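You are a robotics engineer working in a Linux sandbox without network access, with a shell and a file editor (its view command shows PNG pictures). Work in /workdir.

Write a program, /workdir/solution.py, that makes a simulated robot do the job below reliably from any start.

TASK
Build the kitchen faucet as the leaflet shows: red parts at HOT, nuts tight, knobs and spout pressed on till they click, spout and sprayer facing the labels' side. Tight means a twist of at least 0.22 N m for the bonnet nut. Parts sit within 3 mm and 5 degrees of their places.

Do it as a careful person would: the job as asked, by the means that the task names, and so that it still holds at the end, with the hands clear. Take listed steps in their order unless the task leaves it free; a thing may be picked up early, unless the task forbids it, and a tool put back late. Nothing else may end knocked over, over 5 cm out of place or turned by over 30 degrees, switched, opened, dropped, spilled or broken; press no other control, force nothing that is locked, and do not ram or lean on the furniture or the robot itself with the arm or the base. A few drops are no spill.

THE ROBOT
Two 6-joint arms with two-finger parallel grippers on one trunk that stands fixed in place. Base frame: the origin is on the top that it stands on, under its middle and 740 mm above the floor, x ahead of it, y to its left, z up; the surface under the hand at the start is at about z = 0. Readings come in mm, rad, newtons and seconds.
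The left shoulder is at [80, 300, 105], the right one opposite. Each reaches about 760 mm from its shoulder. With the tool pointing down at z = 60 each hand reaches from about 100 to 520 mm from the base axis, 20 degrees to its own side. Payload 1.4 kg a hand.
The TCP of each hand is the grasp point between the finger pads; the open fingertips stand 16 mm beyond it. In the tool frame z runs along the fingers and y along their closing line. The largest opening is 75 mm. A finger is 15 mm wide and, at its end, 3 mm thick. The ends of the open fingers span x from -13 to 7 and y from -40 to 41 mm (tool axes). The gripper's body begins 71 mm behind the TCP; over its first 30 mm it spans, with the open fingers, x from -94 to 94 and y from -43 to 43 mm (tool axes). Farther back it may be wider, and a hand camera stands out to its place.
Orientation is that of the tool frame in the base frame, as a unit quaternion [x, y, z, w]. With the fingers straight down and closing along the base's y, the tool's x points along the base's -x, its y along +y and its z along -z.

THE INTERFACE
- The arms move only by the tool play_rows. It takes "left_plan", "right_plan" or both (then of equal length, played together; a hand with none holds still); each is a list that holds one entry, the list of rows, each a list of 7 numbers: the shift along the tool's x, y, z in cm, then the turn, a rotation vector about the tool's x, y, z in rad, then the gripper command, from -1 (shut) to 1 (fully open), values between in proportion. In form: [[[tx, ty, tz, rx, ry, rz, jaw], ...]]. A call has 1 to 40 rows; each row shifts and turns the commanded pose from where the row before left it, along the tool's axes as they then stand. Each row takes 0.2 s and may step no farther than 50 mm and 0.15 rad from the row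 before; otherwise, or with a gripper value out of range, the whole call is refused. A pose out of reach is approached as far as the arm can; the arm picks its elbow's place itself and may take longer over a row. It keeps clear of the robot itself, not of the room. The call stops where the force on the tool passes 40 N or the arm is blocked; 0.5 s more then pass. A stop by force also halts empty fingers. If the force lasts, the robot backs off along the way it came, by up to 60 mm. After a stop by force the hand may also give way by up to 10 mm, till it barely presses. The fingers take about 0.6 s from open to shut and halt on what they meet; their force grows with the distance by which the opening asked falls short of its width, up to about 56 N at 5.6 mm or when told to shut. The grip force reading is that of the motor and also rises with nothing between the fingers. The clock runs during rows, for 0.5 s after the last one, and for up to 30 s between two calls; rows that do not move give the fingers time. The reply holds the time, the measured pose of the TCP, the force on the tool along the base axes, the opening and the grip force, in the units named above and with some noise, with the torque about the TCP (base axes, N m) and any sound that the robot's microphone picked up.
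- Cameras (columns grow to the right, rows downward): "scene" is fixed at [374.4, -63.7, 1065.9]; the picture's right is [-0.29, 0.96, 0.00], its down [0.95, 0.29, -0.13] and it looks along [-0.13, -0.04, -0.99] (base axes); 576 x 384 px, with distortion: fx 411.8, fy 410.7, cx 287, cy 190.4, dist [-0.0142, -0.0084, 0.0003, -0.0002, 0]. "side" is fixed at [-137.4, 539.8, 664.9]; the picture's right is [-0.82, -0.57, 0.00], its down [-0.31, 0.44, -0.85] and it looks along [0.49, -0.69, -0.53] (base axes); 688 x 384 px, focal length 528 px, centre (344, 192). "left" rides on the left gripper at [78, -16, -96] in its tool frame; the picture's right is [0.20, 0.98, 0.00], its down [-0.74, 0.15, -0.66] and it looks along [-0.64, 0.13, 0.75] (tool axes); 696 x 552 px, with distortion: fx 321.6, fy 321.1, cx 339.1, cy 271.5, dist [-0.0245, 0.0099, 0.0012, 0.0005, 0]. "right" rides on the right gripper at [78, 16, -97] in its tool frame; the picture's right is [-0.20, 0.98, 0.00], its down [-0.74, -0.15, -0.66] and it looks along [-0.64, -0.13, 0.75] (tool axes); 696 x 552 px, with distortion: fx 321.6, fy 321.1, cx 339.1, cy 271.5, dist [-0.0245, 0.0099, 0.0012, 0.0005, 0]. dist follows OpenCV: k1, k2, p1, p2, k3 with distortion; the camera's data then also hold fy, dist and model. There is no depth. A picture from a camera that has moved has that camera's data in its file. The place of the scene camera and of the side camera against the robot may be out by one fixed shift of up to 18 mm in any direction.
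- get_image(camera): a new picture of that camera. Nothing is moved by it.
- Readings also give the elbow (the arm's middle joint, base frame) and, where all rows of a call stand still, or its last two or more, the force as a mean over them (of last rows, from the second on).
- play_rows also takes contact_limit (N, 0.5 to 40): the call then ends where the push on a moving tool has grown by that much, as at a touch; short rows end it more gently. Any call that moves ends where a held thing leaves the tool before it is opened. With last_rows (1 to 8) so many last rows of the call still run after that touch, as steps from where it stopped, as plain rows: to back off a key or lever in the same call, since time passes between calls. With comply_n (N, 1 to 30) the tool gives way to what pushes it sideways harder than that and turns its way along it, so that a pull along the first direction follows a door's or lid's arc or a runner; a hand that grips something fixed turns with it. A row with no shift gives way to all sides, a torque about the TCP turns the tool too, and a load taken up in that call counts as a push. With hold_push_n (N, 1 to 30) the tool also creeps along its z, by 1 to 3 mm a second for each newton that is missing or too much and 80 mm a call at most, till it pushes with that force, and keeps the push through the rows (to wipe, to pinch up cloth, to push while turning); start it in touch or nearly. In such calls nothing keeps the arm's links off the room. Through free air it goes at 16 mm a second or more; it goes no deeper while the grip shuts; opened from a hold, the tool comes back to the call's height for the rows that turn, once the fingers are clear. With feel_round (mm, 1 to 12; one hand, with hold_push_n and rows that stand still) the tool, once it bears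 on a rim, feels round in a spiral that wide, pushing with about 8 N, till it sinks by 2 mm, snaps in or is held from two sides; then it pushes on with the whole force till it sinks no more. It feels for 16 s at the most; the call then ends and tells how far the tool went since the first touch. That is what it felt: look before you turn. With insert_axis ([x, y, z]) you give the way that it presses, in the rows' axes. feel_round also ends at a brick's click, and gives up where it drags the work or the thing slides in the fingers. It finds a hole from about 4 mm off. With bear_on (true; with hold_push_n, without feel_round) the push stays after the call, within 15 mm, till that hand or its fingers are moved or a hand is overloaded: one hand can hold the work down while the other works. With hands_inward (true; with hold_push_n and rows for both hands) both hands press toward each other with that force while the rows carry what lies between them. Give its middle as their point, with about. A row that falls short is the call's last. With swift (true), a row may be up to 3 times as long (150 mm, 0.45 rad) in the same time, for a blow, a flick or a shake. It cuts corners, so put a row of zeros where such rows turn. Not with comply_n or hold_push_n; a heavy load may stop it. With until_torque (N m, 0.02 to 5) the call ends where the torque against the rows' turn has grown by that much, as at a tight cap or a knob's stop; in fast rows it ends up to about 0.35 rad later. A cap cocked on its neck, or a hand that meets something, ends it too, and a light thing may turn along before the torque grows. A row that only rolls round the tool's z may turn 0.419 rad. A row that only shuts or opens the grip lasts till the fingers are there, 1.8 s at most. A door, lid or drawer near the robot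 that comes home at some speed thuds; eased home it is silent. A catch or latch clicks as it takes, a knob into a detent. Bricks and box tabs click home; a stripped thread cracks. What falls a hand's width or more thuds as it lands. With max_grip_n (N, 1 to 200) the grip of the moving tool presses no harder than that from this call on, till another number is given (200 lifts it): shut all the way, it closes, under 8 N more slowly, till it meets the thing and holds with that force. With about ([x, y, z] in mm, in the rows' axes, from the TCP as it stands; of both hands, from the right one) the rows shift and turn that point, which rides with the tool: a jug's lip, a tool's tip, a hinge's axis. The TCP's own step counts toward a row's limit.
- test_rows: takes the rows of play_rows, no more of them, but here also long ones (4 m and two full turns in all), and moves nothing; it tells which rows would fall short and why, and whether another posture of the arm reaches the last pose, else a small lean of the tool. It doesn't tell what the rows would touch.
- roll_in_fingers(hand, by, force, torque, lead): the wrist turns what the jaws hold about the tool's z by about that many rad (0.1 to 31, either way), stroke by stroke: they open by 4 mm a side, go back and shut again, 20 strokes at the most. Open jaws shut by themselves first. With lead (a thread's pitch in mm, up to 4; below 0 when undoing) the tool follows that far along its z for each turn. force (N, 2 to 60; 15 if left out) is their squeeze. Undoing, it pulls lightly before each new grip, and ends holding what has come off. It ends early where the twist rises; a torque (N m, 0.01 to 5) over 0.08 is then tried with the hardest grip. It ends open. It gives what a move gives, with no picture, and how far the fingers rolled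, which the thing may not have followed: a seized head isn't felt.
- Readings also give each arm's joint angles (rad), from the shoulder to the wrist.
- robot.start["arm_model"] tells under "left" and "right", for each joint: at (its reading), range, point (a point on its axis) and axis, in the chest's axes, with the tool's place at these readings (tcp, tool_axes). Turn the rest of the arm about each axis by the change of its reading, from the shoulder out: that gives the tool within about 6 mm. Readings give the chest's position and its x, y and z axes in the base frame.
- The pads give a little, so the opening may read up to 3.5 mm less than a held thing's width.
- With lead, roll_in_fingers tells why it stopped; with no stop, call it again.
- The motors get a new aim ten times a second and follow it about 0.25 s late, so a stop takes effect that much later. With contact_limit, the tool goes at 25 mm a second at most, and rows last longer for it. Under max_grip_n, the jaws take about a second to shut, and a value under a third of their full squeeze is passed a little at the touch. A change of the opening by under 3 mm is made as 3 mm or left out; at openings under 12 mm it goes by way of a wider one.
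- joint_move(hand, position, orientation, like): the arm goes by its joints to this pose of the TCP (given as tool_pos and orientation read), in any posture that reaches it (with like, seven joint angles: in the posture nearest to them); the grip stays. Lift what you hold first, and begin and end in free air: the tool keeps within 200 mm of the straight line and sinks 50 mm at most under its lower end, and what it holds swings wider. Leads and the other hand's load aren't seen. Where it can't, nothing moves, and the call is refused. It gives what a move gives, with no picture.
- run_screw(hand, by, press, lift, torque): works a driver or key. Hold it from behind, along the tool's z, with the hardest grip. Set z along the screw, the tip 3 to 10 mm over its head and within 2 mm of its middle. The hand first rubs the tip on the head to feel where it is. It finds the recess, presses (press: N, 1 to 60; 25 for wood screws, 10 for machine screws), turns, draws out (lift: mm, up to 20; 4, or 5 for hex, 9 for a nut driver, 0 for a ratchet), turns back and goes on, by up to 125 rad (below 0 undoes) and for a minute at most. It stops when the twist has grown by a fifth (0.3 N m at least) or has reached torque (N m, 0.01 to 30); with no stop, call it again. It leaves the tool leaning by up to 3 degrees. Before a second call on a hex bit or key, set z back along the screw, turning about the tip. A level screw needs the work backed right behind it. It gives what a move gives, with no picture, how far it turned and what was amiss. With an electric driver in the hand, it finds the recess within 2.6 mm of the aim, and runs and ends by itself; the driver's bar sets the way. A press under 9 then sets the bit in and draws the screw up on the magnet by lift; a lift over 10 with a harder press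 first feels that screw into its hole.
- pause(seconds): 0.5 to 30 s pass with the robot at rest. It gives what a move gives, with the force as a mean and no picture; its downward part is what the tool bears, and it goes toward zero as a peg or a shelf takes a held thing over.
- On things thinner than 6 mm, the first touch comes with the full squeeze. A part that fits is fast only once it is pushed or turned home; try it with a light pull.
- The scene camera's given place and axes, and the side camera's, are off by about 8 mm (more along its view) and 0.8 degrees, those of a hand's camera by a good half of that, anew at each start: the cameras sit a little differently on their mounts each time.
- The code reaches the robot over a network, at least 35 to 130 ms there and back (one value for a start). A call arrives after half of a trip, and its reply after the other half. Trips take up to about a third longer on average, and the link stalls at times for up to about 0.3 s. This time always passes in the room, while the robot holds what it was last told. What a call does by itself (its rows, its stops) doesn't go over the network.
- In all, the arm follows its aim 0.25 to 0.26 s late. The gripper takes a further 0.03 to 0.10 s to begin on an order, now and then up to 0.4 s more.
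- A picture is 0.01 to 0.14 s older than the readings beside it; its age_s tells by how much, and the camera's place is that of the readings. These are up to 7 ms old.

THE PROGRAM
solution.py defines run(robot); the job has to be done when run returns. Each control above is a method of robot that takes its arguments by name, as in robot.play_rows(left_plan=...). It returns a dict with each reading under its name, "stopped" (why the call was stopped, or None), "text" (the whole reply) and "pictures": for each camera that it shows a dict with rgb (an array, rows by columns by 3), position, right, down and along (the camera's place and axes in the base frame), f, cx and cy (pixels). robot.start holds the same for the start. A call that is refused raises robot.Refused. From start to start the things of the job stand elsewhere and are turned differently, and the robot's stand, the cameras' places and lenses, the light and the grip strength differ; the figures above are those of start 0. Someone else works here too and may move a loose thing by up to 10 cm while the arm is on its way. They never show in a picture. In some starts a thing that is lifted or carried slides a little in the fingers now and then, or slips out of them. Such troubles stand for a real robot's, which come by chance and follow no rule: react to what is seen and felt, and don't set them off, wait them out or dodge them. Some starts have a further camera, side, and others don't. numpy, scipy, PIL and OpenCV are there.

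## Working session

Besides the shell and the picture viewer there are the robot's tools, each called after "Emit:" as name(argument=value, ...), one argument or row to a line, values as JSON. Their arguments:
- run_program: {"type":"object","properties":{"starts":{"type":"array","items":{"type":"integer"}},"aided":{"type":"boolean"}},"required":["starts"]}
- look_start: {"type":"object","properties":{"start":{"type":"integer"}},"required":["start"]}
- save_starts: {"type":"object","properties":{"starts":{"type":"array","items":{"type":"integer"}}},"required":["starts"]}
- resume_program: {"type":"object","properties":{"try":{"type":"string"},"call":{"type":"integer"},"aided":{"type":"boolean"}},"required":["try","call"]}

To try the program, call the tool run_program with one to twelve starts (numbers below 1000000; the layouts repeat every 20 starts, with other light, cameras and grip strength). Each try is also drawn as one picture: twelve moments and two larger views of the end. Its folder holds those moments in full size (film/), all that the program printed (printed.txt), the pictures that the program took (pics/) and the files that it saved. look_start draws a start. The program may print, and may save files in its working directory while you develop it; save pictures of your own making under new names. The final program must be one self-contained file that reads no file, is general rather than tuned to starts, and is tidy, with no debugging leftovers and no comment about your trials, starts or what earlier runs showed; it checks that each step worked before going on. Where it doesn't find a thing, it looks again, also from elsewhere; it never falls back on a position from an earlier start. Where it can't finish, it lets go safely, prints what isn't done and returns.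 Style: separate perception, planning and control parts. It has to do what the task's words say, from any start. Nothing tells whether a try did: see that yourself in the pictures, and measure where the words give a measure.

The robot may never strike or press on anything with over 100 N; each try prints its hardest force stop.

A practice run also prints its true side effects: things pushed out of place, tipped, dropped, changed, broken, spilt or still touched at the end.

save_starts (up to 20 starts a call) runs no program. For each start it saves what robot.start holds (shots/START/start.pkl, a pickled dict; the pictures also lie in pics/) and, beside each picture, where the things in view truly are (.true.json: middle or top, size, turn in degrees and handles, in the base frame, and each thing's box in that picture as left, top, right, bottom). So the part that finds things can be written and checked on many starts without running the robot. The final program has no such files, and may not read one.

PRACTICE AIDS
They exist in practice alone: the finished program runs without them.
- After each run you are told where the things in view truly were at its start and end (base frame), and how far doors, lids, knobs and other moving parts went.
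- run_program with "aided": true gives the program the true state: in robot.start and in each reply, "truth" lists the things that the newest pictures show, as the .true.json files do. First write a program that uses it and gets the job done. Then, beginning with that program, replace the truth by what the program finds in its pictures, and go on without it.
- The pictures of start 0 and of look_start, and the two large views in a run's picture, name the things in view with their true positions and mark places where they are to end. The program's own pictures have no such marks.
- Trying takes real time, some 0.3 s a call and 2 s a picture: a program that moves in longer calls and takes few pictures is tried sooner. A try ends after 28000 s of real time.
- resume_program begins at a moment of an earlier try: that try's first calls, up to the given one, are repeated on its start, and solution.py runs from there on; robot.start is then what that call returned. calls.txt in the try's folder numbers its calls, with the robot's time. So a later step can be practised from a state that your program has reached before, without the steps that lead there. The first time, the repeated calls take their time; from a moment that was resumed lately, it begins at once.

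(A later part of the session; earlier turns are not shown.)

```bash
cd /workdir && ls -la src dev tmp | head -120 && wc -l src/*.py
```

```text
dev:
total 128
drwxr-xr-x 3 agent agent  4096 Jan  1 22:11 .
drwxr-xr-x 9 agent agent  4096 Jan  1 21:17 ..
drwxr-xr-x 2 agent agent  4096 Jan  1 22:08 __pycache__
-rw-r--r-- 1 agent agent   547 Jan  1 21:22 crop.py
-rw-r--r-- 1 agent agent  2725 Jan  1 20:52 ex.py
-rw-r--r-- 1 agent agent  2026 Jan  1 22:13 hx.py
-rw-r--r-- 1 agent agent  2676 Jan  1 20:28 kin.py
-rw-r--r-- 1 agent agent  2626 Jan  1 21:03 kit.py
-rw-r--r-- 1 agent agent 61328 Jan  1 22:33 lib.py
-rw-r--r-- 1 agent agent  5118 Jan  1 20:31 sfm.py
-rw-r--r-- 1 agent agent  2557 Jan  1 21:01 shapefit.py
-rw-r--r-- 1 agent agent  6141 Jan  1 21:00 shapefit2.py
-rw-r--r-- 1 agent agent  1356 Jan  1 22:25 sv.py
-rw-r--r-- 1 agent agent  1011 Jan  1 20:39 tags.py
-rw-r--r-- 1 agent agent  1436 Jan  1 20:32 viz.py
-rw-r--r-- 1 agent agent  3592 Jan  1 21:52 x1.py

src:
total 92
drwxr-xr-x 2 agent agent  4096 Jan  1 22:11 .
drwxr-xr-x 9 agent agent  4096 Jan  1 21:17 ..
-rw-r--r-- 1 agent agent   426 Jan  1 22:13 00_head.py
-rw-r--r-- 1 agent agent  3049 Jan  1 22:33 10_geometry.py
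-rw-r--r-- 1 agent agent 10438 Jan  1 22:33 15_solids.py
-rw-r--r-- 1 agent agent  3106 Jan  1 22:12 20_kit.py
-rw-r--r-- 1 agent agent  7955 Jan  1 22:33 22_arm_model.py
-rw-r--r-- 1 agent agent  5533 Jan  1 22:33 30_view.py
-rw-r--r-- 1 agent agent  7644 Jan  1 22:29 32_belief.py
-rw-r--r-- 1 agent agent 12871 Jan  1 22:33 34_world.py
-rw-r--r-- 1 agent agent  4537 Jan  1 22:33 36_find.py
-rw-r--r-- 1 agent agent   970 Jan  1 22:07 50_plan.py
-rw-r--r-- 1 agent agent  4799 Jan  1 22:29 60_arm.py

tmp:
total 492772
drwxr-xr-x 2 agent agent      4096 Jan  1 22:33 .
drwxr-xr-x 9 agent agent      4096 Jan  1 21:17 ..
-rw-r--r-- 1 agent agent   2414743 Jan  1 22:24 a.png
-rw-r--r-- 1 agent agent       644 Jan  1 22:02 b.py
-rw-r--r-- 1 agent agent     13949 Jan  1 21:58 bounds.pkl
-rw-r--r-- 1 agent agent     61226 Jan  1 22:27 cal0.pkl
-rw-r--r-- 1 agent agent     59680 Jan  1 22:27 cal1.pkl
-rw-r--r-- 1 agent agent    967407 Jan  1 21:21 ck_cart.pkl
-rw-r--r-- 1 agent agent    967395 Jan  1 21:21 ck_cart_done.pkl
-rw-r--r-- 1 agent agent   1149991 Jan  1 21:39 ck_knob.pkl
-rw-r--r-- 1 agent agent   1149913 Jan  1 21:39 ck_knob_done.pkl
-rw-r--r-- 1 agent agent   1014973 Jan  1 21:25 ck_nut.pkl
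-rw-r--r-- 1 agent agent   1015468 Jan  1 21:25 ck_nut_on.pkl
-rw-r--r-- 1 agent agent   1015310 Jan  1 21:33 ck_nut_snug.pkl
-rw-r--r-- 1 agent agent    878065 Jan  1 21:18 ck_plate.pkl
-rw-r--r-- 1 agent agent    878068 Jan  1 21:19 ck_plate_done.pkl
-rw-r--r-- 1 agent agent   1147208 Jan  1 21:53 ck_pull.pkl
-rw-r--r-- 1 agent agent   1147148 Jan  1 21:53 ck_pulled.pkl
-rw-r--r-- 1 agent agent   1209986 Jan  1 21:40 ck_ring_done.pkl
-rw-r--r-- 1 agent agent   1474765 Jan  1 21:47 ck_spout.pkl
-rw-r--r-- 1 agent agent   1474774 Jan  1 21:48 ck_spout_done.pkl
-rw-r--r-- 1 agent agent      1411 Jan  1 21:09 colstat.py
-rw-r--r-- 1 agent agent      1260 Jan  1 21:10 colstat2.py
-rw-r--r-- 1 agent agent      1969 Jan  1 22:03 cov.py
-rw-r--r-- 1 agent agent       940 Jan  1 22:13 d1.py
-rw-r--r-- 1 agent agent      1971 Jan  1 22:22 d2.py
-rw-r--r-- 1 agent agent       795 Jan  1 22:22 d3.py
-rw-r--r-- 1 agent agent       991 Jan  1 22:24 d4.py
-rw-r--r-- 1 agent agent      1002 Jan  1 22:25 d5.py
-rw-r--r-- 1 agent agent      2188 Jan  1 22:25 d6.py
-rw-r--r-- 1 agent agent      1578 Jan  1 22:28 d7.py
-rw-r--r-- 1 agent agent      1548 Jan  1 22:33 d8.py
-rw-r--r-- 1 agent agent       391 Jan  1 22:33 d9.py
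-rw-r--r-- 1 agent agent      2711 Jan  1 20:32 fit.py
-rw-r--r-- 1 agent agent      6690 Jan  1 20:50 grip.pkl
-rw-r--r-- 1 agent agent      1982 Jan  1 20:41 grip.py
-rw-r--r-- 1 agent agent      4340 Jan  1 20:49 grip2.py
-rw-r--r-- 1 agent agent 340270728 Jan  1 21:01 items.pkl
-rw-r--r-- 1 agent agent      1908 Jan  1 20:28 k.py
-rw-r--r-- 1 agent agent       998 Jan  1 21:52 lag.py
-rw-r--r-- 1 agent agent       283 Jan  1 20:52 m.py
-rw-r--r-- 1 agent agent 134692495 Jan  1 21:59 mastviews.pkl
-rw-r--r-- 1 agent agent        75 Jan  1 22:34 o0
-rw-r--r-- 1 agent agent        75 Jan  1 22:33 o1
-rw-r--r-- 1 agent agent       846 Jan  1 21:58 p.py
-rw-r--r-- 1 agent agent       964 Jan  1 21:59 p2.py
-rw-r--r-- 1 agent agent       687 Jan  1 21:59 p3.py
-rw-r--r-- 1 agent agent       781 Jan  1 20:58 r.py
-rw-r--r-- 1 agent agent      8157 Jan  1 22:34 res0.pkl
-rw-r--r-- 1 agent agent      8283 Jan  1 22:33 res1.pkl
-rw-r--r-- 1 agent agent       665 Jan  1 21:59 robotshape.py
-rw-r--r-- 1 agent agent   2993284 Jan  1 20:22 sc0.png
-rw-r--r-- 1 agent agent   3013889 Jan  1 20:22 sc1.png
-rw-r--r-- 1 agent agent   2902453 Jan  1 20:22 sc2.png
-rw-r--r-- 1 agent agent    932810 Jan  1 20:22 sc3.png
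-rw-r--r-- 1 agent agent      7317 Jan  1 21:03 state.pkl
-rw-r--r-- 1 agent agent       965 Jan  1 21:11 t1.py
-rw-r--r-- 1 agent agent    200031 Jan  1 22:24 v0.jpg
-rw-r--r-- 1 agent agent    194772 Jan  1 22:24 v1.jpg
-rw-r--r-- 1 agent agent    176825 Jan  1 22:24 v2.jpg
-rw-r--r-- 1 agent agent    159440 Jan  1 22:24 v3.jpg
-rw-r--r-- 1 agent agent    204044 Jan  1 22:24 v4.jpg
-rw-r--r-- 1 agent agent    200584 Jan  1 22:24 v5.jpg
-rw-r--r-- 1 agent agent    204457 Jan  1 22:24 v6.jpg
-rw-r--r-- 1 agent agent    196051 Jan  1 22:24 v7.jpg
-rw-r--r-- 1 agent agent       538 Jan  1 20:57 z.py
   14 src/00_head.py
  102 src/10_geometry.py
  200 src/15_solids.py
   55 src/20_kit.py
  154 src/22_arm_model.py
  107 src/30_view.py
  136 src/32_belief.py
  241 src/34_world.py
   75 src/36_find.py
   22 src/50_plan.py
  101 src/60_arm.py
 1207 total
```

```bash
cd /workdir && cat src/00_head.py src/10_geometry.py src/15_solids.py
```

```text
"""Builds the kitchen faucet with a two-armed robot.

Sections: geometry, the models of the kit and the robot, perception, planning, control, the job.
Lengths are in mm and angles in rad; a pose is a 4 x 4 matrix.
"""
from collections import namedtuple

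import cv2
import numpy as np
from scipy import ndimage
from scipy.linalg import block_diag
from scipy.spatial import cKDTree
from scipy.spatial.transform import Rotation


# ======================================================================================
# Geometry
# ======================================================================================

DEG = np.pi / 180
UP = np.array([0.0, 0.0, 1.0])


def pose(position=(0, 0, 0), rotation=None):
    out = np.eye(4)
    out[:3, 3] = position
    if rotation is not None:
        out[:3, :3] = rotation
    return out


def turn(vector):
    return cv2.Rodrigues(np.asarray(vector, float))[0]


def turn_vector(rotation):
    return Rotation.from_matrix(rotation).as_rotvec()


def shift(x=0.0, y=0.0, z=0.0):
    return pose((x, y, z))


def spin(x=0.0, y=0.0, z=0.0):
    return pose(rotation=turn((x, y, z)))


def nudge(vector):
    """The pose of a shift (three numbers) and a turn (three more)."""
    return pose(vector[:3], turn(vector[3:6]))


def nudged(frame, vector):
    """The frame shifted and turned about its own origin, along its parent's axes."""
    return pose(frame[:3, 3] + vector[:3], turn(vector[3:6]) @ frame[:3, :3])


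def difference(a, b):
    """The vector v for which nudged(b, v) is a."""
    return np.r_[a[:3, 3] - b[:3, 3], turn_vector(a[:3, :3] @ b[:3, :3].T)]


def inverse(frame):
    return pose(-frame[:3, :3].T @ frame[:3, 3], frame[:3, :3].T)


def carry(frame, points):
    """The points moved by a frame, or by each of many frames."""
    return points @ np.swapaxes(frame[..., :3, :3], -1, -2) + (frame[:3, 3] if frame.ndim == 2 else frame[..., None, :3, 3])


def unit(vectors):
    return vectors / np.maximum(np.linalg.norm(vectors, axis=-1, keepdims=True), 1e-9)


def wrap(angle, period=2 * np.pi):
    return (angle + period / 2) % period - period / 2


def heading(frame):
    return np.arctan2(frame[1, 0], frame[0, 0])


def tilt(frame):
    return np.arccos(np.clip(frame[2, 2], -1, 1))


def along(a, b, spacing):
    """Evenly spaced points between a and b, with their direction."""
    a, b = np.asarray(a, float), np.asarray(b, float)
    count = max(1, round(np.linalg.norm(b - a) / spacing))
    share = (np.arange(count)[:, None] + 0.5) / count
    return a + share * (b - a), np.tile(unit(b - a), (count, 1))


def lattice(axes):
    return np.stack(np.meshgrid(*axes, indexing="ij"), -1).reshape(-1, len(axes))


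def scattered(points, count):
    """Some of the points, as far apart as they can be."""
    chosen, nearest = [0], np.full(len(points), np.inf)
    while len(chosen) < min(count, len(points)):
        nearest = np.minimum(nearest, np.linalg.norm(points - points[chosen[-1]], axis=1))
        chosen.append(nearest.argmax())
    return points[chosen]


def sample(image, pixels):
    """Bilinear lookup at an array of (column, row) places."""
    flat = np.asarray(pixels, np.float32).reshape(-1, 2)
    count = len(flat)
    grid = np.resize(flat, (max(1, -(-count // 512)), 512, 2))
    values = cv2.remap(image, grid, None, cv2.INTER_LINEAR, borderMode=cv2.BORDER_REPLICATE)
    return values.reshape((-1,) + image.shape[2:])[:count].reshape(pixels.shape[:-1] + image.shape[2:])


# ======================================================================================
# Solids: each gives its distance from points, its skin, its convex pieces and the edges seen from an eye
# ======================================================================================

BALL = unit(np.array([corner for corner in lattice([(-1, 0, 1)] * 3) if corner.any()], float))


def ring_of(radius, height, spacing, centre=(0.0, 0.0)):
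    angles = np.linspace(0, 2 * np.pi, max(6, round(2 * np.pi * radius / spacing)), endpoint=False)
    outward = np.c_[np.cos(angles), np.sin(angles), 0 * angles]
    return radius * outward + [centre[0], centre[1], height], outward


def stacked(pairs):
    pairs = list(pairs) + [(np.zeros((0, 3)),) * 2]
    return np.vstack([p for p, _ in pairs]), np.vstack([d for _, d in pairs])


class Lathe:
    """A solid of revolution about z. The (radius, height) corners run outward along its bottom, then up."""
    CELL, RIM = 0.25, 8.0

    def __init__(self, corners, colour, frame=np.eye(4)):
        self.corners, self.colour, self.frame = np.array(corners, float), colour, frame
        self.sides = np.roll(self.corners, -1, 0) - self.corners
        self.facing = unit(self.sides[:, ::-1] * [1, -1])
        self.on_axis = (self.corners[:, 0] == 0) & (self.sides[:, 0] == 0)
        self.low = np.array([0.0, self.corners[:, 1].min() - self.RIM])
        self.high = self.corners.max(0) + self.RIM
        self.field = None

    def signed_field(self):
        grid = np.stack(np.meshgrid(*[np.arange(a, b + self.CELL, self.CELL)
                                      for a, b in zip(self.low, self.high)]), -1)
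        nearest, within = np.full(grid.shape[:2], np.inf), np.zeros(grid.shape[:2], bool)
        for corner, side in zip(self.corners[~self.on_axis], self.sides[~self.on_axis]):
            offset = grid - corner
            share = np.clip(offset @ side / (side @ side), 0, 1)
            nearest = np.minimum(nearest, np.linalg.norm(offset - share[..., None] * side, axis=2))
            if side[1]:
                level = offset[..., 1] / side[1]
                within ^= ((offset[..., 1] < 0) != (offset[..., 1] < side[1])) & (offset[..., 0] < level * side[0])
        return np.where(within, -nearest, nearest).astype(np.float32)

    def distance(self, points):
        if self.field is None:
            self.field = self.signed_field()
        place = np.stack([np.hypot(points[..., 0], points[..., 1]), points[..., 2]], -1)
        held = np.clip(place, self.low, self.high)
        return sample(self.field, (held - self.low) / self.CELL) + np.linalg.norm(place - held, axis=-1)

    def skin(self, spacing):
        places = [along(c, c + s, spacing)[0] for c, s in zip(self.corners[~self.on_axis], self.sides[~self.on_axis])]
        return np.vstack([ring_of(r, z, spacing)[0] for r, z in np.vstack(places)])

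    def pieces(self):
        return [np.vstack([ring_of(r, z, 0.4 * r)[0] for r, z in self.corners if r])]

    def edges(self, eye, spacing):
        found, reach, bearing = [], np.hypot(eye[0], eye[1]) + 1e-6, np.arctan2(eye[1], eye[0])
        for k, (radius, height) in enumerate(self.corners):
            before, after = self.facing[k - 1], self.facing[k]
            if radius > 0:
                points, outward = ring_of(radius, height, spacing)
                sight = np.c_[np.sum((eye - points) * outward, 1), eye[2] - points[:, 2]]
                a, b = sight @ before > 0, sight @ after > 0
                convex = before[0] * after[1] - before[1] * after[0] > 0
                keep = (a != b) & convex | (a & b) & (before @ after < 0.6)
                found.append((points[keep], np.cross(UP, outward[keep])))
            if after[0] > 0.2:
                cosine = (radius - after[1] * (eye[2] - height) / after[0]) / reach
                for sign in (-1, 1) if abs(cosine) < 1 else ():
                    angle = bearing + sign * np.arccos(cosine)
                    ends = [(r * np.cos(angle), r * np.sin(angle), z)
                            for r, z in (self.corners[k], self.corners[k] + self.sides[k])]
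                    found.append(along(*ends, spacing))
        return stacked(found)


class Slab:
    """A box between two heights, with rounded upright corners and round holes (x, y, radius)."""
    SIGNS = np.array([[1, 1], [-1, 1], [-1, -1], [1, -1]])

    def __init__(self, x, y, z, colour, rounding=0.0, holes=(), frame=np.eye(4)):
        self.middle, self.half = np.mean([x, y, z], 1), np.ptp([x, y, z], axis=1) / 2
        self.z, self.colour, self.rounding, self.holes, self.frame = z, colour, rounding, holes, frame

    def distance(self, points):
        over = np.abs(points - self.middle) - self.half
        flat = over[..., :2] + self.rounding
        side = np.linalg.norm(np.maximum(flat, 0), axis=-1) + np.minimum(flat.max(-1), 0) - self.rounding
        for x, y, radius in self.holes:
            side = np.maximum(side, radius - np.hypot(points[..., 0] - x, points[..., 1] - y))
        both = np.stack([side, over[..., 2]], -1)
        return np.linalg.norm(np.maximum(both, 0), axis=-1) + np.minimum(both.max(-1), 0)

    def cores(self, height):
        return np.c_[self.middle[:2] + self.SIGNS * (self.half[:2] - self.rounding), [height] * 4]

    def border(self, height, spacing):
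        cores, found = self.cores(height), []
        for k, outward in enumerate(np.array([[0, 1, 0], [-1, 0, 0], [0, -1, 0], [1, 0, 0.0]])):
            found.append(along(*(cores[[k, (k + 1) % 4]] + self.rounding * outward), spacing))
            if self.rounding:
                points, outward = ring_of(self.rounding, height, spacing, cores[k])
                keep = np.all(outward[:, :2] * self.SIGNS[k] > 0, 1)
                found.append((points[keep], np.cross(UP, outward[keep])))
        return stacked(found)

    def skin(self, spacing):
        axes = [np.linspace(m - h, m + h, max(2, round(2 * h / spacing) + 1)) for m, h in zip(self.middle, self.half)]
        grid = np.stack(np.meshgrid(*axes), -1).reshape(-1, 3)
        return grid[np.abs(self.distance(grid)) < 0.01]

    def pieces(self):
        return [np.vstack([self.border(height, 2.0)[0] for height in self.z])]

    def edges(self, eye, spacing):
        found = [self.border(height, spacing) for height in self.z]
        if not self.rounding:
            found += [along(low, high, spacing) for low, high in zip(*map(self.cores, self.z))]
        for x, y, radius in self.holes:
            points, outward = ring_of(radius, self.z[int(eye[2] > self.middle[2])], spacing, (x, y))
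            found.append((points, np.cross(UP, outward)))
        return stacked(found)


class Tube:
    """A round tube along a line of points."""

    def __init__(self, line, radius, colour, frame=np.eye(4)):
        self.line, self.radius, self.colour, self.frame = np.array(line, float), radius, colour, frame

    def distance(self, points):
        nearest = np.full(points.shape[:-1], np.inf)
        for a, b in zip(self.line, self.line[1:]):
            share = np.clip((points - a) @ (b - a) / np.sum((b - a) ** 2), 0, 1)
            nearest = np.minimum(nearest, np.linalg.norm(points - a - share[..., None] * (b - a), axis=-1))
        return nearest - self.radius

    def core(self, spacing):
        return stacked(along(a, b, spacing) for a, b in zip(self.line, self.line[1:]))

    def skin(self, spacing):
        middles, directions = self.core(spacing)
        across = unit(np.cross(directions, [0.3, 1.0, 0.1]))
        return np.vstack([middles + self.radius * (c * across + s * np.cross(directions, across))
                          for c, s, _ in ring_of(self.radius, 0, spacing)[1]])

    def pieces(self):
        return [np.vstack([a + self.radius * BALL, b + self.radius * BALL]) for a, b in zip(self.line, self.line[1:])]

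    def edges(self, eye, spacing):
        middles, directions = self.core(spacing)
        sight = eye - middles
        sight -= np.sum(sight * directions, 1, keepdims=True) * directions
        cosine = np.minimum(self.radius / np.linalg.norm(sight, axis=1, keepdims=True), 1)
        across = unit(np.cross(directions, sight)) * np.sqrt(1 - cosine ** 2)
        return stacked((middles + self.radius * (cosine * unit(sight) + sign * across), directions) for sign in (-1, 1))


class Shape:
    """A rigid thing made of solids. The rough ones stand in the way, but their edges aren't relied on."""
    STEPS = np.r_[0.0, 0.6, 1.2, 2.0, np.geomspace(3, 200, 36)]

    def __init__(self, *exact, rough=()):
        self.exact, self.solids = exact, (*exact, *rough)
        self.inward = [inverse(s.frame) for s in self.solids]
        points = self.skin(6.0)
        self.middle = (points.min(0) + points.max(0)) / 2
        self.radius = np.linalg.norm(points - self.middle, axis=1).max() + 3
        self.box = points.min(0) - 3, points.max(0) + 3
        self.colours = sorted({solid.colour for solid in self.solids} - {None})
        self.pieces = [carry(solid.frame, piece) for solid in self.solids for piece in solid.pieces()]

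    def skin(self, spacing, colour=None):
        return np.vstack([carry(s.frame, s.skin(spacing)) for s in self.solids if colour in (None, s.colour)])

    def distance(self, points, limit=20.0, colour=None):
        """The signed distance of each point, or the limit where it is farther."""
        out = np.full(points.shape[:-1], float(limit))
        near = np.all((points > self.box[0] - limit) & (points < self.box[1] + limit), axis=-1)
        if near.any():
            out[near] = np.min([s.distance(carry(inward, points[near])) for s, inward in zip(self.solids, self.inward)
                                if colour in (None, s.colour)] + [out[near]], 0)
        return out

    def hides(self, points, eye, margin=-0.2):
        """Whether the shape stands between each point and the eye."""
        sight = eye - points
        steps = np.minimum(self.STEPS[:, None], np.linalg.norm(sight, axis=1))
        return (self.distance(points + steps[..., None] * unit(sight), max(margin, 0) + 1) < margin).any(0)

    def edges(self, eye, spacing):
        found = [(s.frame, s.edges(carry(inward, eye), spacing)) for s, inward in zip(self.exact, self.inward)]
        points, directions = stacked((carry(f, p), d @ f[:3, :3].T) for f, (p, d) in found)
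        keep = ~self.hides(points, eye)
        return points[keep], directions[keep]
```

```bash
cd /workdir && cat src/20_kit.py src/22_arm_model.py
```

```text
# ======================================================================================
# The kit. The body's frame lies on the table under the middle socket; +y is HOT, the labels face -x.
# ======================================================================================

STONE_TOP, PLATE_TOP, SOCKET_TOP, GUIDE_TOP = 43.7, 68.2, 78.0, 58.0
VALVE_Y = {"red": 101.6, "blue": -101.6}
GUIDE_Y = -172.1


def socket(y):
    return Lathe([(0, STONE_TOP), (13.3, STONE_TOP), (13.3, 77.2), (12.5, SOCKET_TOP), (11, SOCKET_TOP), (10.2, 77.2),
                  (10.2, 52), (0, 52)], "brass", shift(y=y))


def cartridge(colour):
    return Shape(Lathe([(0, 0), (9.8, 0), (9.8, 25.5), (0, 25.5)], colour),
                 Slab((-1.9, 1.9), (-12.7, 12.7), (21, 25.3), colour),
                 Lathe([(0, 25.4), (5.9, 25.4), (5.9, 51.8), (4.8, 53.3), (0, 53.3)], "brass"))


def knob(colour):
    return Shape(Lathe([(6, 0), (19.9, 0), (23.6, 5.9), (23.8, 27.2), (22.5, 32.9), (18.9, 33.2), (0, 33.2), (0, 24),
                        (6, 24)], "white"),
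                 Lathe([(0, 33), (18.9, 33), (18.8, 33.9), (0, 35.5)], colour))


def gooseneck():
    angles = np.linspace(0, np.pi, 19)
    arc = np.c_[60 * (np.cos(angles) - 1), 0 * angles, 118 + 60 * np.sin(angles)]
    return Tube(np.vstack([[0, 0, 51], arc, [-120, 0, 114]]), 9.4, "chrome")


BODY = Shape(Slab((-42, 42), (-205, 140), (24.4, STONE_TOP), "stone"),
             socket(0), *map(socket, VALVE_Y.values()),
             Lathe([(11, STONE_TOP), (20.9, STONE_TOP), (17, GUIDE_TOP), (13.4, GUIDE_TOP), (11, 54)], "chrome",
                   shift(y=GUIDE_Y)),
             *[Slab((-42.1, -41), (y - 20, y + 20), (26.7, 40.9), colour) for colour, y in VALVE_Y.items()],
             rough=[Slab((-6.5, 6.5), (-90, 90), (STONE_TOP, 56), "brass"),
                    *[Slab((-40, 40), (y - 15, y + 15), (0, 24.4), None) for y in (-135, 115)],
                    *[Slab((-62, 62), (y - 12, y + 12), (0, 5), None) for y in (-135, 115)]])
PLATE = Shape(Slab((-26.8, 26.8), (-129, 129), (0, 24.4), "chrome", 14, [(0, y, 14.3) for y in (-101.6, 0, 101.6)]))
NUT = Shape(Lathe([(13.5, 0), (17.2, 0), (17.2, 11), (16.9, 11.5), (6.6, 11.5), (6.6, 9), (13.5, 9)], "brass"))
RING = Shape(Lathe([(14.1, 0), (21.6, 0), (22, 8.3), (17.9, 14.6), (14.1, 14.6)], "chrome"))
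SPOUT = Shape(Lathe([(0, 0), (9.8, 0), (9.8, 24.5), (0, 24.5)], "brass"),
              Lathe([(0, 24.5), (13.2, 24.5), (13.2, 43.7), (9.7, 50.5), (0, 50.5)], "chrome"), gooseneck(),
              Lathe([(0, 103), (11, 103), (11, 118), (0, 118)], "chrome", shift(x=-120)))
SPRAYER = Shape(Lathe([(0, 0), (10.1, 0), (10.1, 28.4), (15, 28.4), (15, 33.9), (13.2, 39.8), (14.5, 101), (0, 101)],
                      "black"),
                Lathe([(0, -27.4), (16.7, -27.4), (12.5, 12.5), (0, 12.5)], "black",
                      shift(z=104.2) @ spin(y=79 * DEG)),
                Slab((15, 18.2), (-4.9, 4.9), (61.3, 104.7), "chrome"))
HOLDER_HOLE = 55.0
HOLDER = Shape(Slab((-35, 35), (-85, 85), (0, 29.5), "wood", 0, [(0, y, 11.2) for y in (-HOLDER_HOLE, HOLDER_HOLE)]))

# ======================================================================================
# The robot's arms and grippers
# ======================================================================================

HANDS = ("left", "right")
SIDE = {"left": 1.0, "right": -1.0}
SHOULDER = {hand: np.array([60.0, 300.0 * SIDE[hand], 105.0]) for hand in HANDS}
FULL_GAP = 75.0
UPPER_ARM, FOREARM, FOREARM_BEND = 264.0, np.hypot(245.0, 60.0), np.arctan2(60.0, 245.0)
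WRIST_LINK, WRIST_IN_TOOL = 74.0, np.array([-44.0, 0.0, -166.3])
GRIPPER_MIDDLE = np.array([-44.0, 0.0, -110.0])
JOINT_LOW = np.array([-2.58, -1.536, 0.035, -1.536, 0.035, -2.059])
JOINT_HIGH = np.array([2.58, 2.059, 3.054, 1.536, 3.107, 2.059])
POINTING_DOWN = np.diag([-1.0, 1.0, -1.0])


def aim(yaw, pitch=0.0):
    """The tool's rotation with the fingers down, leaning by pitch toward the heading yaw, closing level."""
    return turn((0, 0, yaw)) @ turn((0, -pitch, 0)) @ POINTING_DOWN


def about_axis(axis, angles):
    out = np.zeros(np.shape(angles) + (3, 3))
    i, j = (axis + 1) % 3, (axis + 2) % 3
    out[..., axis, axis] = 1
    out[..., i, i] = out[..., j, j] = np.cos(angles)
    out[..., j, i], out[..., i, j] = np.sin(angles), -np.sin(angles)
    return out


def links(hand, joints):
    """Shoulder, elbow, the forearm's bend and the two wrist points, and the tool's pose, for one or many postures."""
    swing, shoulder, elbow, pitch, yaw, roll = np.moveaxis(joints, -1, 0)
    lean = np.pi - shoulder - elbow - pitch
    outward = np.stack([np.cos(swing), np.sin(swing), 0 * swing], -1)
    points = [SHOULDER[hand] + 20 * outward]
    for length, angle in ((UPPER_ARM, shoulder), (60.0, shoulder + elbow - np.pi / 2), (245.0, shoulder + elbow),
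                          (WRIST_LINK, np.pi - lean)):
        points.append(points[-1] + length * (np.sin(angle)[..., None] * outward + np.cos(angle)[..., None] * UP))
    tool = np.zeros(np.shape(swing) + (4, 4))
    tool[..., :3, :3] = (about_axis(2, swing) @ about_axis(1, -lean) @ about_axis(0, np.pi / 2 - yaw)
                         @ POINTING_DOWN @ about_axis(2, roll))
    tool[..., :3, 3], tool[..., 3, 3] = points[-1] - tool[..., :3, :3] @ WRIST_IN_TOOL, 1
    return np.stack(points, -2), tool


def tool_pose(hand, joints):
    return links(hand, joints)[1]


def joints_for(hand, tool):
    """The joint angles, elbow up, for one or many poses of the tool; not a number where out of reach."""
    wrist = tool[..., :3, 3] + tool[..., :3, :3] @ WRIST_IN_TOOL - SHOULDER[hand]
    swing = np.arctan2(wrist[..., 1], wrist[..., 0])
    local = about_axis(2, -swing) @ tool[..., :3, :3]
    x, z = local[..., 0], local[..., 2]
    lean = np.arctan2(z[..., 0], -z[..., 2])
    out = np.hypot(wrist[..., 0], wrist[..., 1]) - 20 - WRIST_LINK * np.sin(lean)
    up = wrist[..., 2] + WRIST_LINK * np.cos(lean)
    span = np.hypot(out, up)
    cosine = (UPPER_ARM ** 2 + span ** 2 - FOREARM ** 2) / (2 * UPPER_ARM * span)
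    shoulder = np.arctan2(out, up) - np.arccos(np.where(np.abs(cosine) <= 1, cosine, np.nan))
    forearm = np.arctan2(out - UPPER_ARM * np.sin(shoulder), up - UPPER_ARM * np.cos(shoulder)) % (2 * np.pi) + FOREARM_BEND
    rest = -np.stack([np.cos(lean), 0 * lean, np.sin(lean)], -1)
    roll = np.arctan2(np.sum(np.cross(rest, x) * z, -1), np.sum(rest * x, -1))
    return np.stack([swing, shoulder, forearm - shoulder, np.pi - forearm - lean,
                     np.arccos(np.clip(z[..., 1], -1, 1)), roll], -1)


def joint_room(joints):
    """How far the nearest joint is from its end."""
    return np.nan_to_num(np.minimum(joints - JOINT_LOW, JOINT_HIGH - joints).min(-1), nan=-1.0)


def levers(hand, joints):
    """How strongly the gripper's weight turns each joint, 1 being a lever of 300 mm."""
    tools = tool_pose(hand, joints[..., None, :] + np.vstack([np.zeros(6), 1e-3 * np.eye(6)]))
    heights = tools[..., 2, :3] @ GRIPPER_MIDDLE + tools[..., 2, 3]
    return (heights[..., :1] - heights[..., 1:]) / 0.3


def mirrored(hand, points):
    """Points of the right gripper, placed on the given one; the left is its mirror image."""
    return np.asarray(points, float) * [1, -SIDE[hand], 1]


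def camera_mount(hand):
    """Where the hand's camera is meant to sit on the tool."""
    axes = mirrored(hand, [(-0.203, 0.979, 0), (-0.739, -0.1535, -0.656), (-0.642, -0.133, 0.755)])
    u, _, v = np.linalg.svd(axes.T * [-SIDE[hand], 1, 1])
    return pose(mirrored(hand, (78, 17, -96)), u @ v)


CAMERA_MOUNT = {hand: camera_mount(hand) for hand in HANDS}


def finger_edges(hand, gap):
    """The fingers' straight edges that the hand's own camera sees against the background."""
    lines = [[(6, gap / 2 + 24.9, -61.8), (-45, gap / 2 + 24.9, -61.8)]]
    for side in (-1, 1):
        pad = [(6, 0, 15.7), (-7.8, 0, 15.1), (-39, 0, -29.1)]
        back = [(6, 2.3, 15.7), (6, 7.3, -12.1), (6, 22, -46.7)]
        for corners in (pad, back):
            corners = (np.array(corners) + [0, gap / 2, 0]) * [1, side, 1]
            lines += zip(corners, corners[1:])
    ends = mirrored(hand, lines)
    return stacked(along(0.85 * a + 0.15 * b, 0.15 * a + 0.85 * b, 2.0) for a, b in ends)


def gripper_pieces(hand, gap):
    """The corners of the convex pieces of a gripper, in the tool's frame."""
    levels = [(15.7, -7.8, 2.3), (-12.1, -27, 7.3), (-34, -43, 17), (-47, -60, 22), (-61, -96, 25), (-68, -96, 25)]
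    pieces = [[(x, side * (gap / 2 + y), z) for z, back, thickness in pair for x in (6, back) for y in (0, thickness)]
              for side in (-1, 1) for pair in zip(levels, levels[1:])]
    for xs, ys, zs in (((6, -30), (-gap / 2, 30 - gap / 2), (-61, -70)), ((-2, -92), (-46, 46), (-66, -88)),
                       ((-10, -100), (-32, 32), (-88, -118))):
        pieces.append([(x, y, z) for x in xs for y in ys for z in zs])
    return [mirrored(hand, piece) for piece in pieces]


def gripper_balls(hand, gap):
    """Balls (x, y, z, radius) that together fill the gripper, its camera and the wrist, in the tool's frame."""
    balls = []
    for z, back, thickness in ((14.5, -7.8, 2.4), (8, -12, 3.6), (0, -18, 5), (-12, -27, 7.3), (-23, -35, 12),
                               (-34, -43, 17), (-47, -60, 22), (-60, -96, 25)):
        radius = thickness / 2
        for x in np.linspace(6 - radius, back + radius, int((6 - back) / max(thickness, 6)) + 2):
            balls += [(x, side * (gap / 2 + radius), z, radius) for side in (-1, 1)]
    balls += [(x, y, -77, 14) for x in np.linspace(-8, -82, 5) for y in np.linspace(-33, 33, 4)]
    balls += [(x, 0, z, 33) for x, z in ((-30, -105), (-70, -105), (-44, -135), (-44, -166), (-44, -195))]
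    balls += [(*point, 9) for point in along((-10, 0, -128), (78, 17, -108), 16)[0]] + [(83, 18, -102, 21)]
    balls = np.array(balls, float)
    return mirrored(hand, balls[:, :3]), balls[:, 3]


def link_balls(hand, joints):
    """Balls along the arm, from above the shoulder to the wrist: their centres and radii."""
    points = links(hand, joints)[0]
    places = [(0, 0.45), (0, 0.6), (0, 0.8), (1, 0), (2, 0), (2, 0.2), (2, 0.4), (2, 0.6), (2, 0.8), (3, 0), (3, 0.5)]
    centres = [(1 - share) * points[..., k, :] + share * points[..., k + 1, :] for k, share in places]
    return np.stack(centres, -2), np.full(len(places), 36.0)


def arm_balls(hand, joints, tool, gap):
    """The balls of the arm and then those of its gripper."""
    (on_links, thick), (on_tool, thin) = link_balls(hand, joints), gripper_balls(hand, gap)
    return np.concatenate([on_links, carry(tool, on_tool)], -2), np.r_[thick, thin]


STAND = Shape(Lathe([(0, 0), (50, 0), (50, 35), (35, 40), (33, 100), (0, 100)], None),
              Tube(np.linspace((0, 0, 90), (-150, 0, 570), 7), 18, None),
              *[Lathe([(0, 0), (37, 0), (37, 135), (0, 135)], None, shift(*SHOULDER[hand][:2])) for hand in HANDS],
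              *[Slab((24, 96), SHOULDER[hand][1] + np.array([-100, 100]), (0, 4), None) for hand in HANDS])
```

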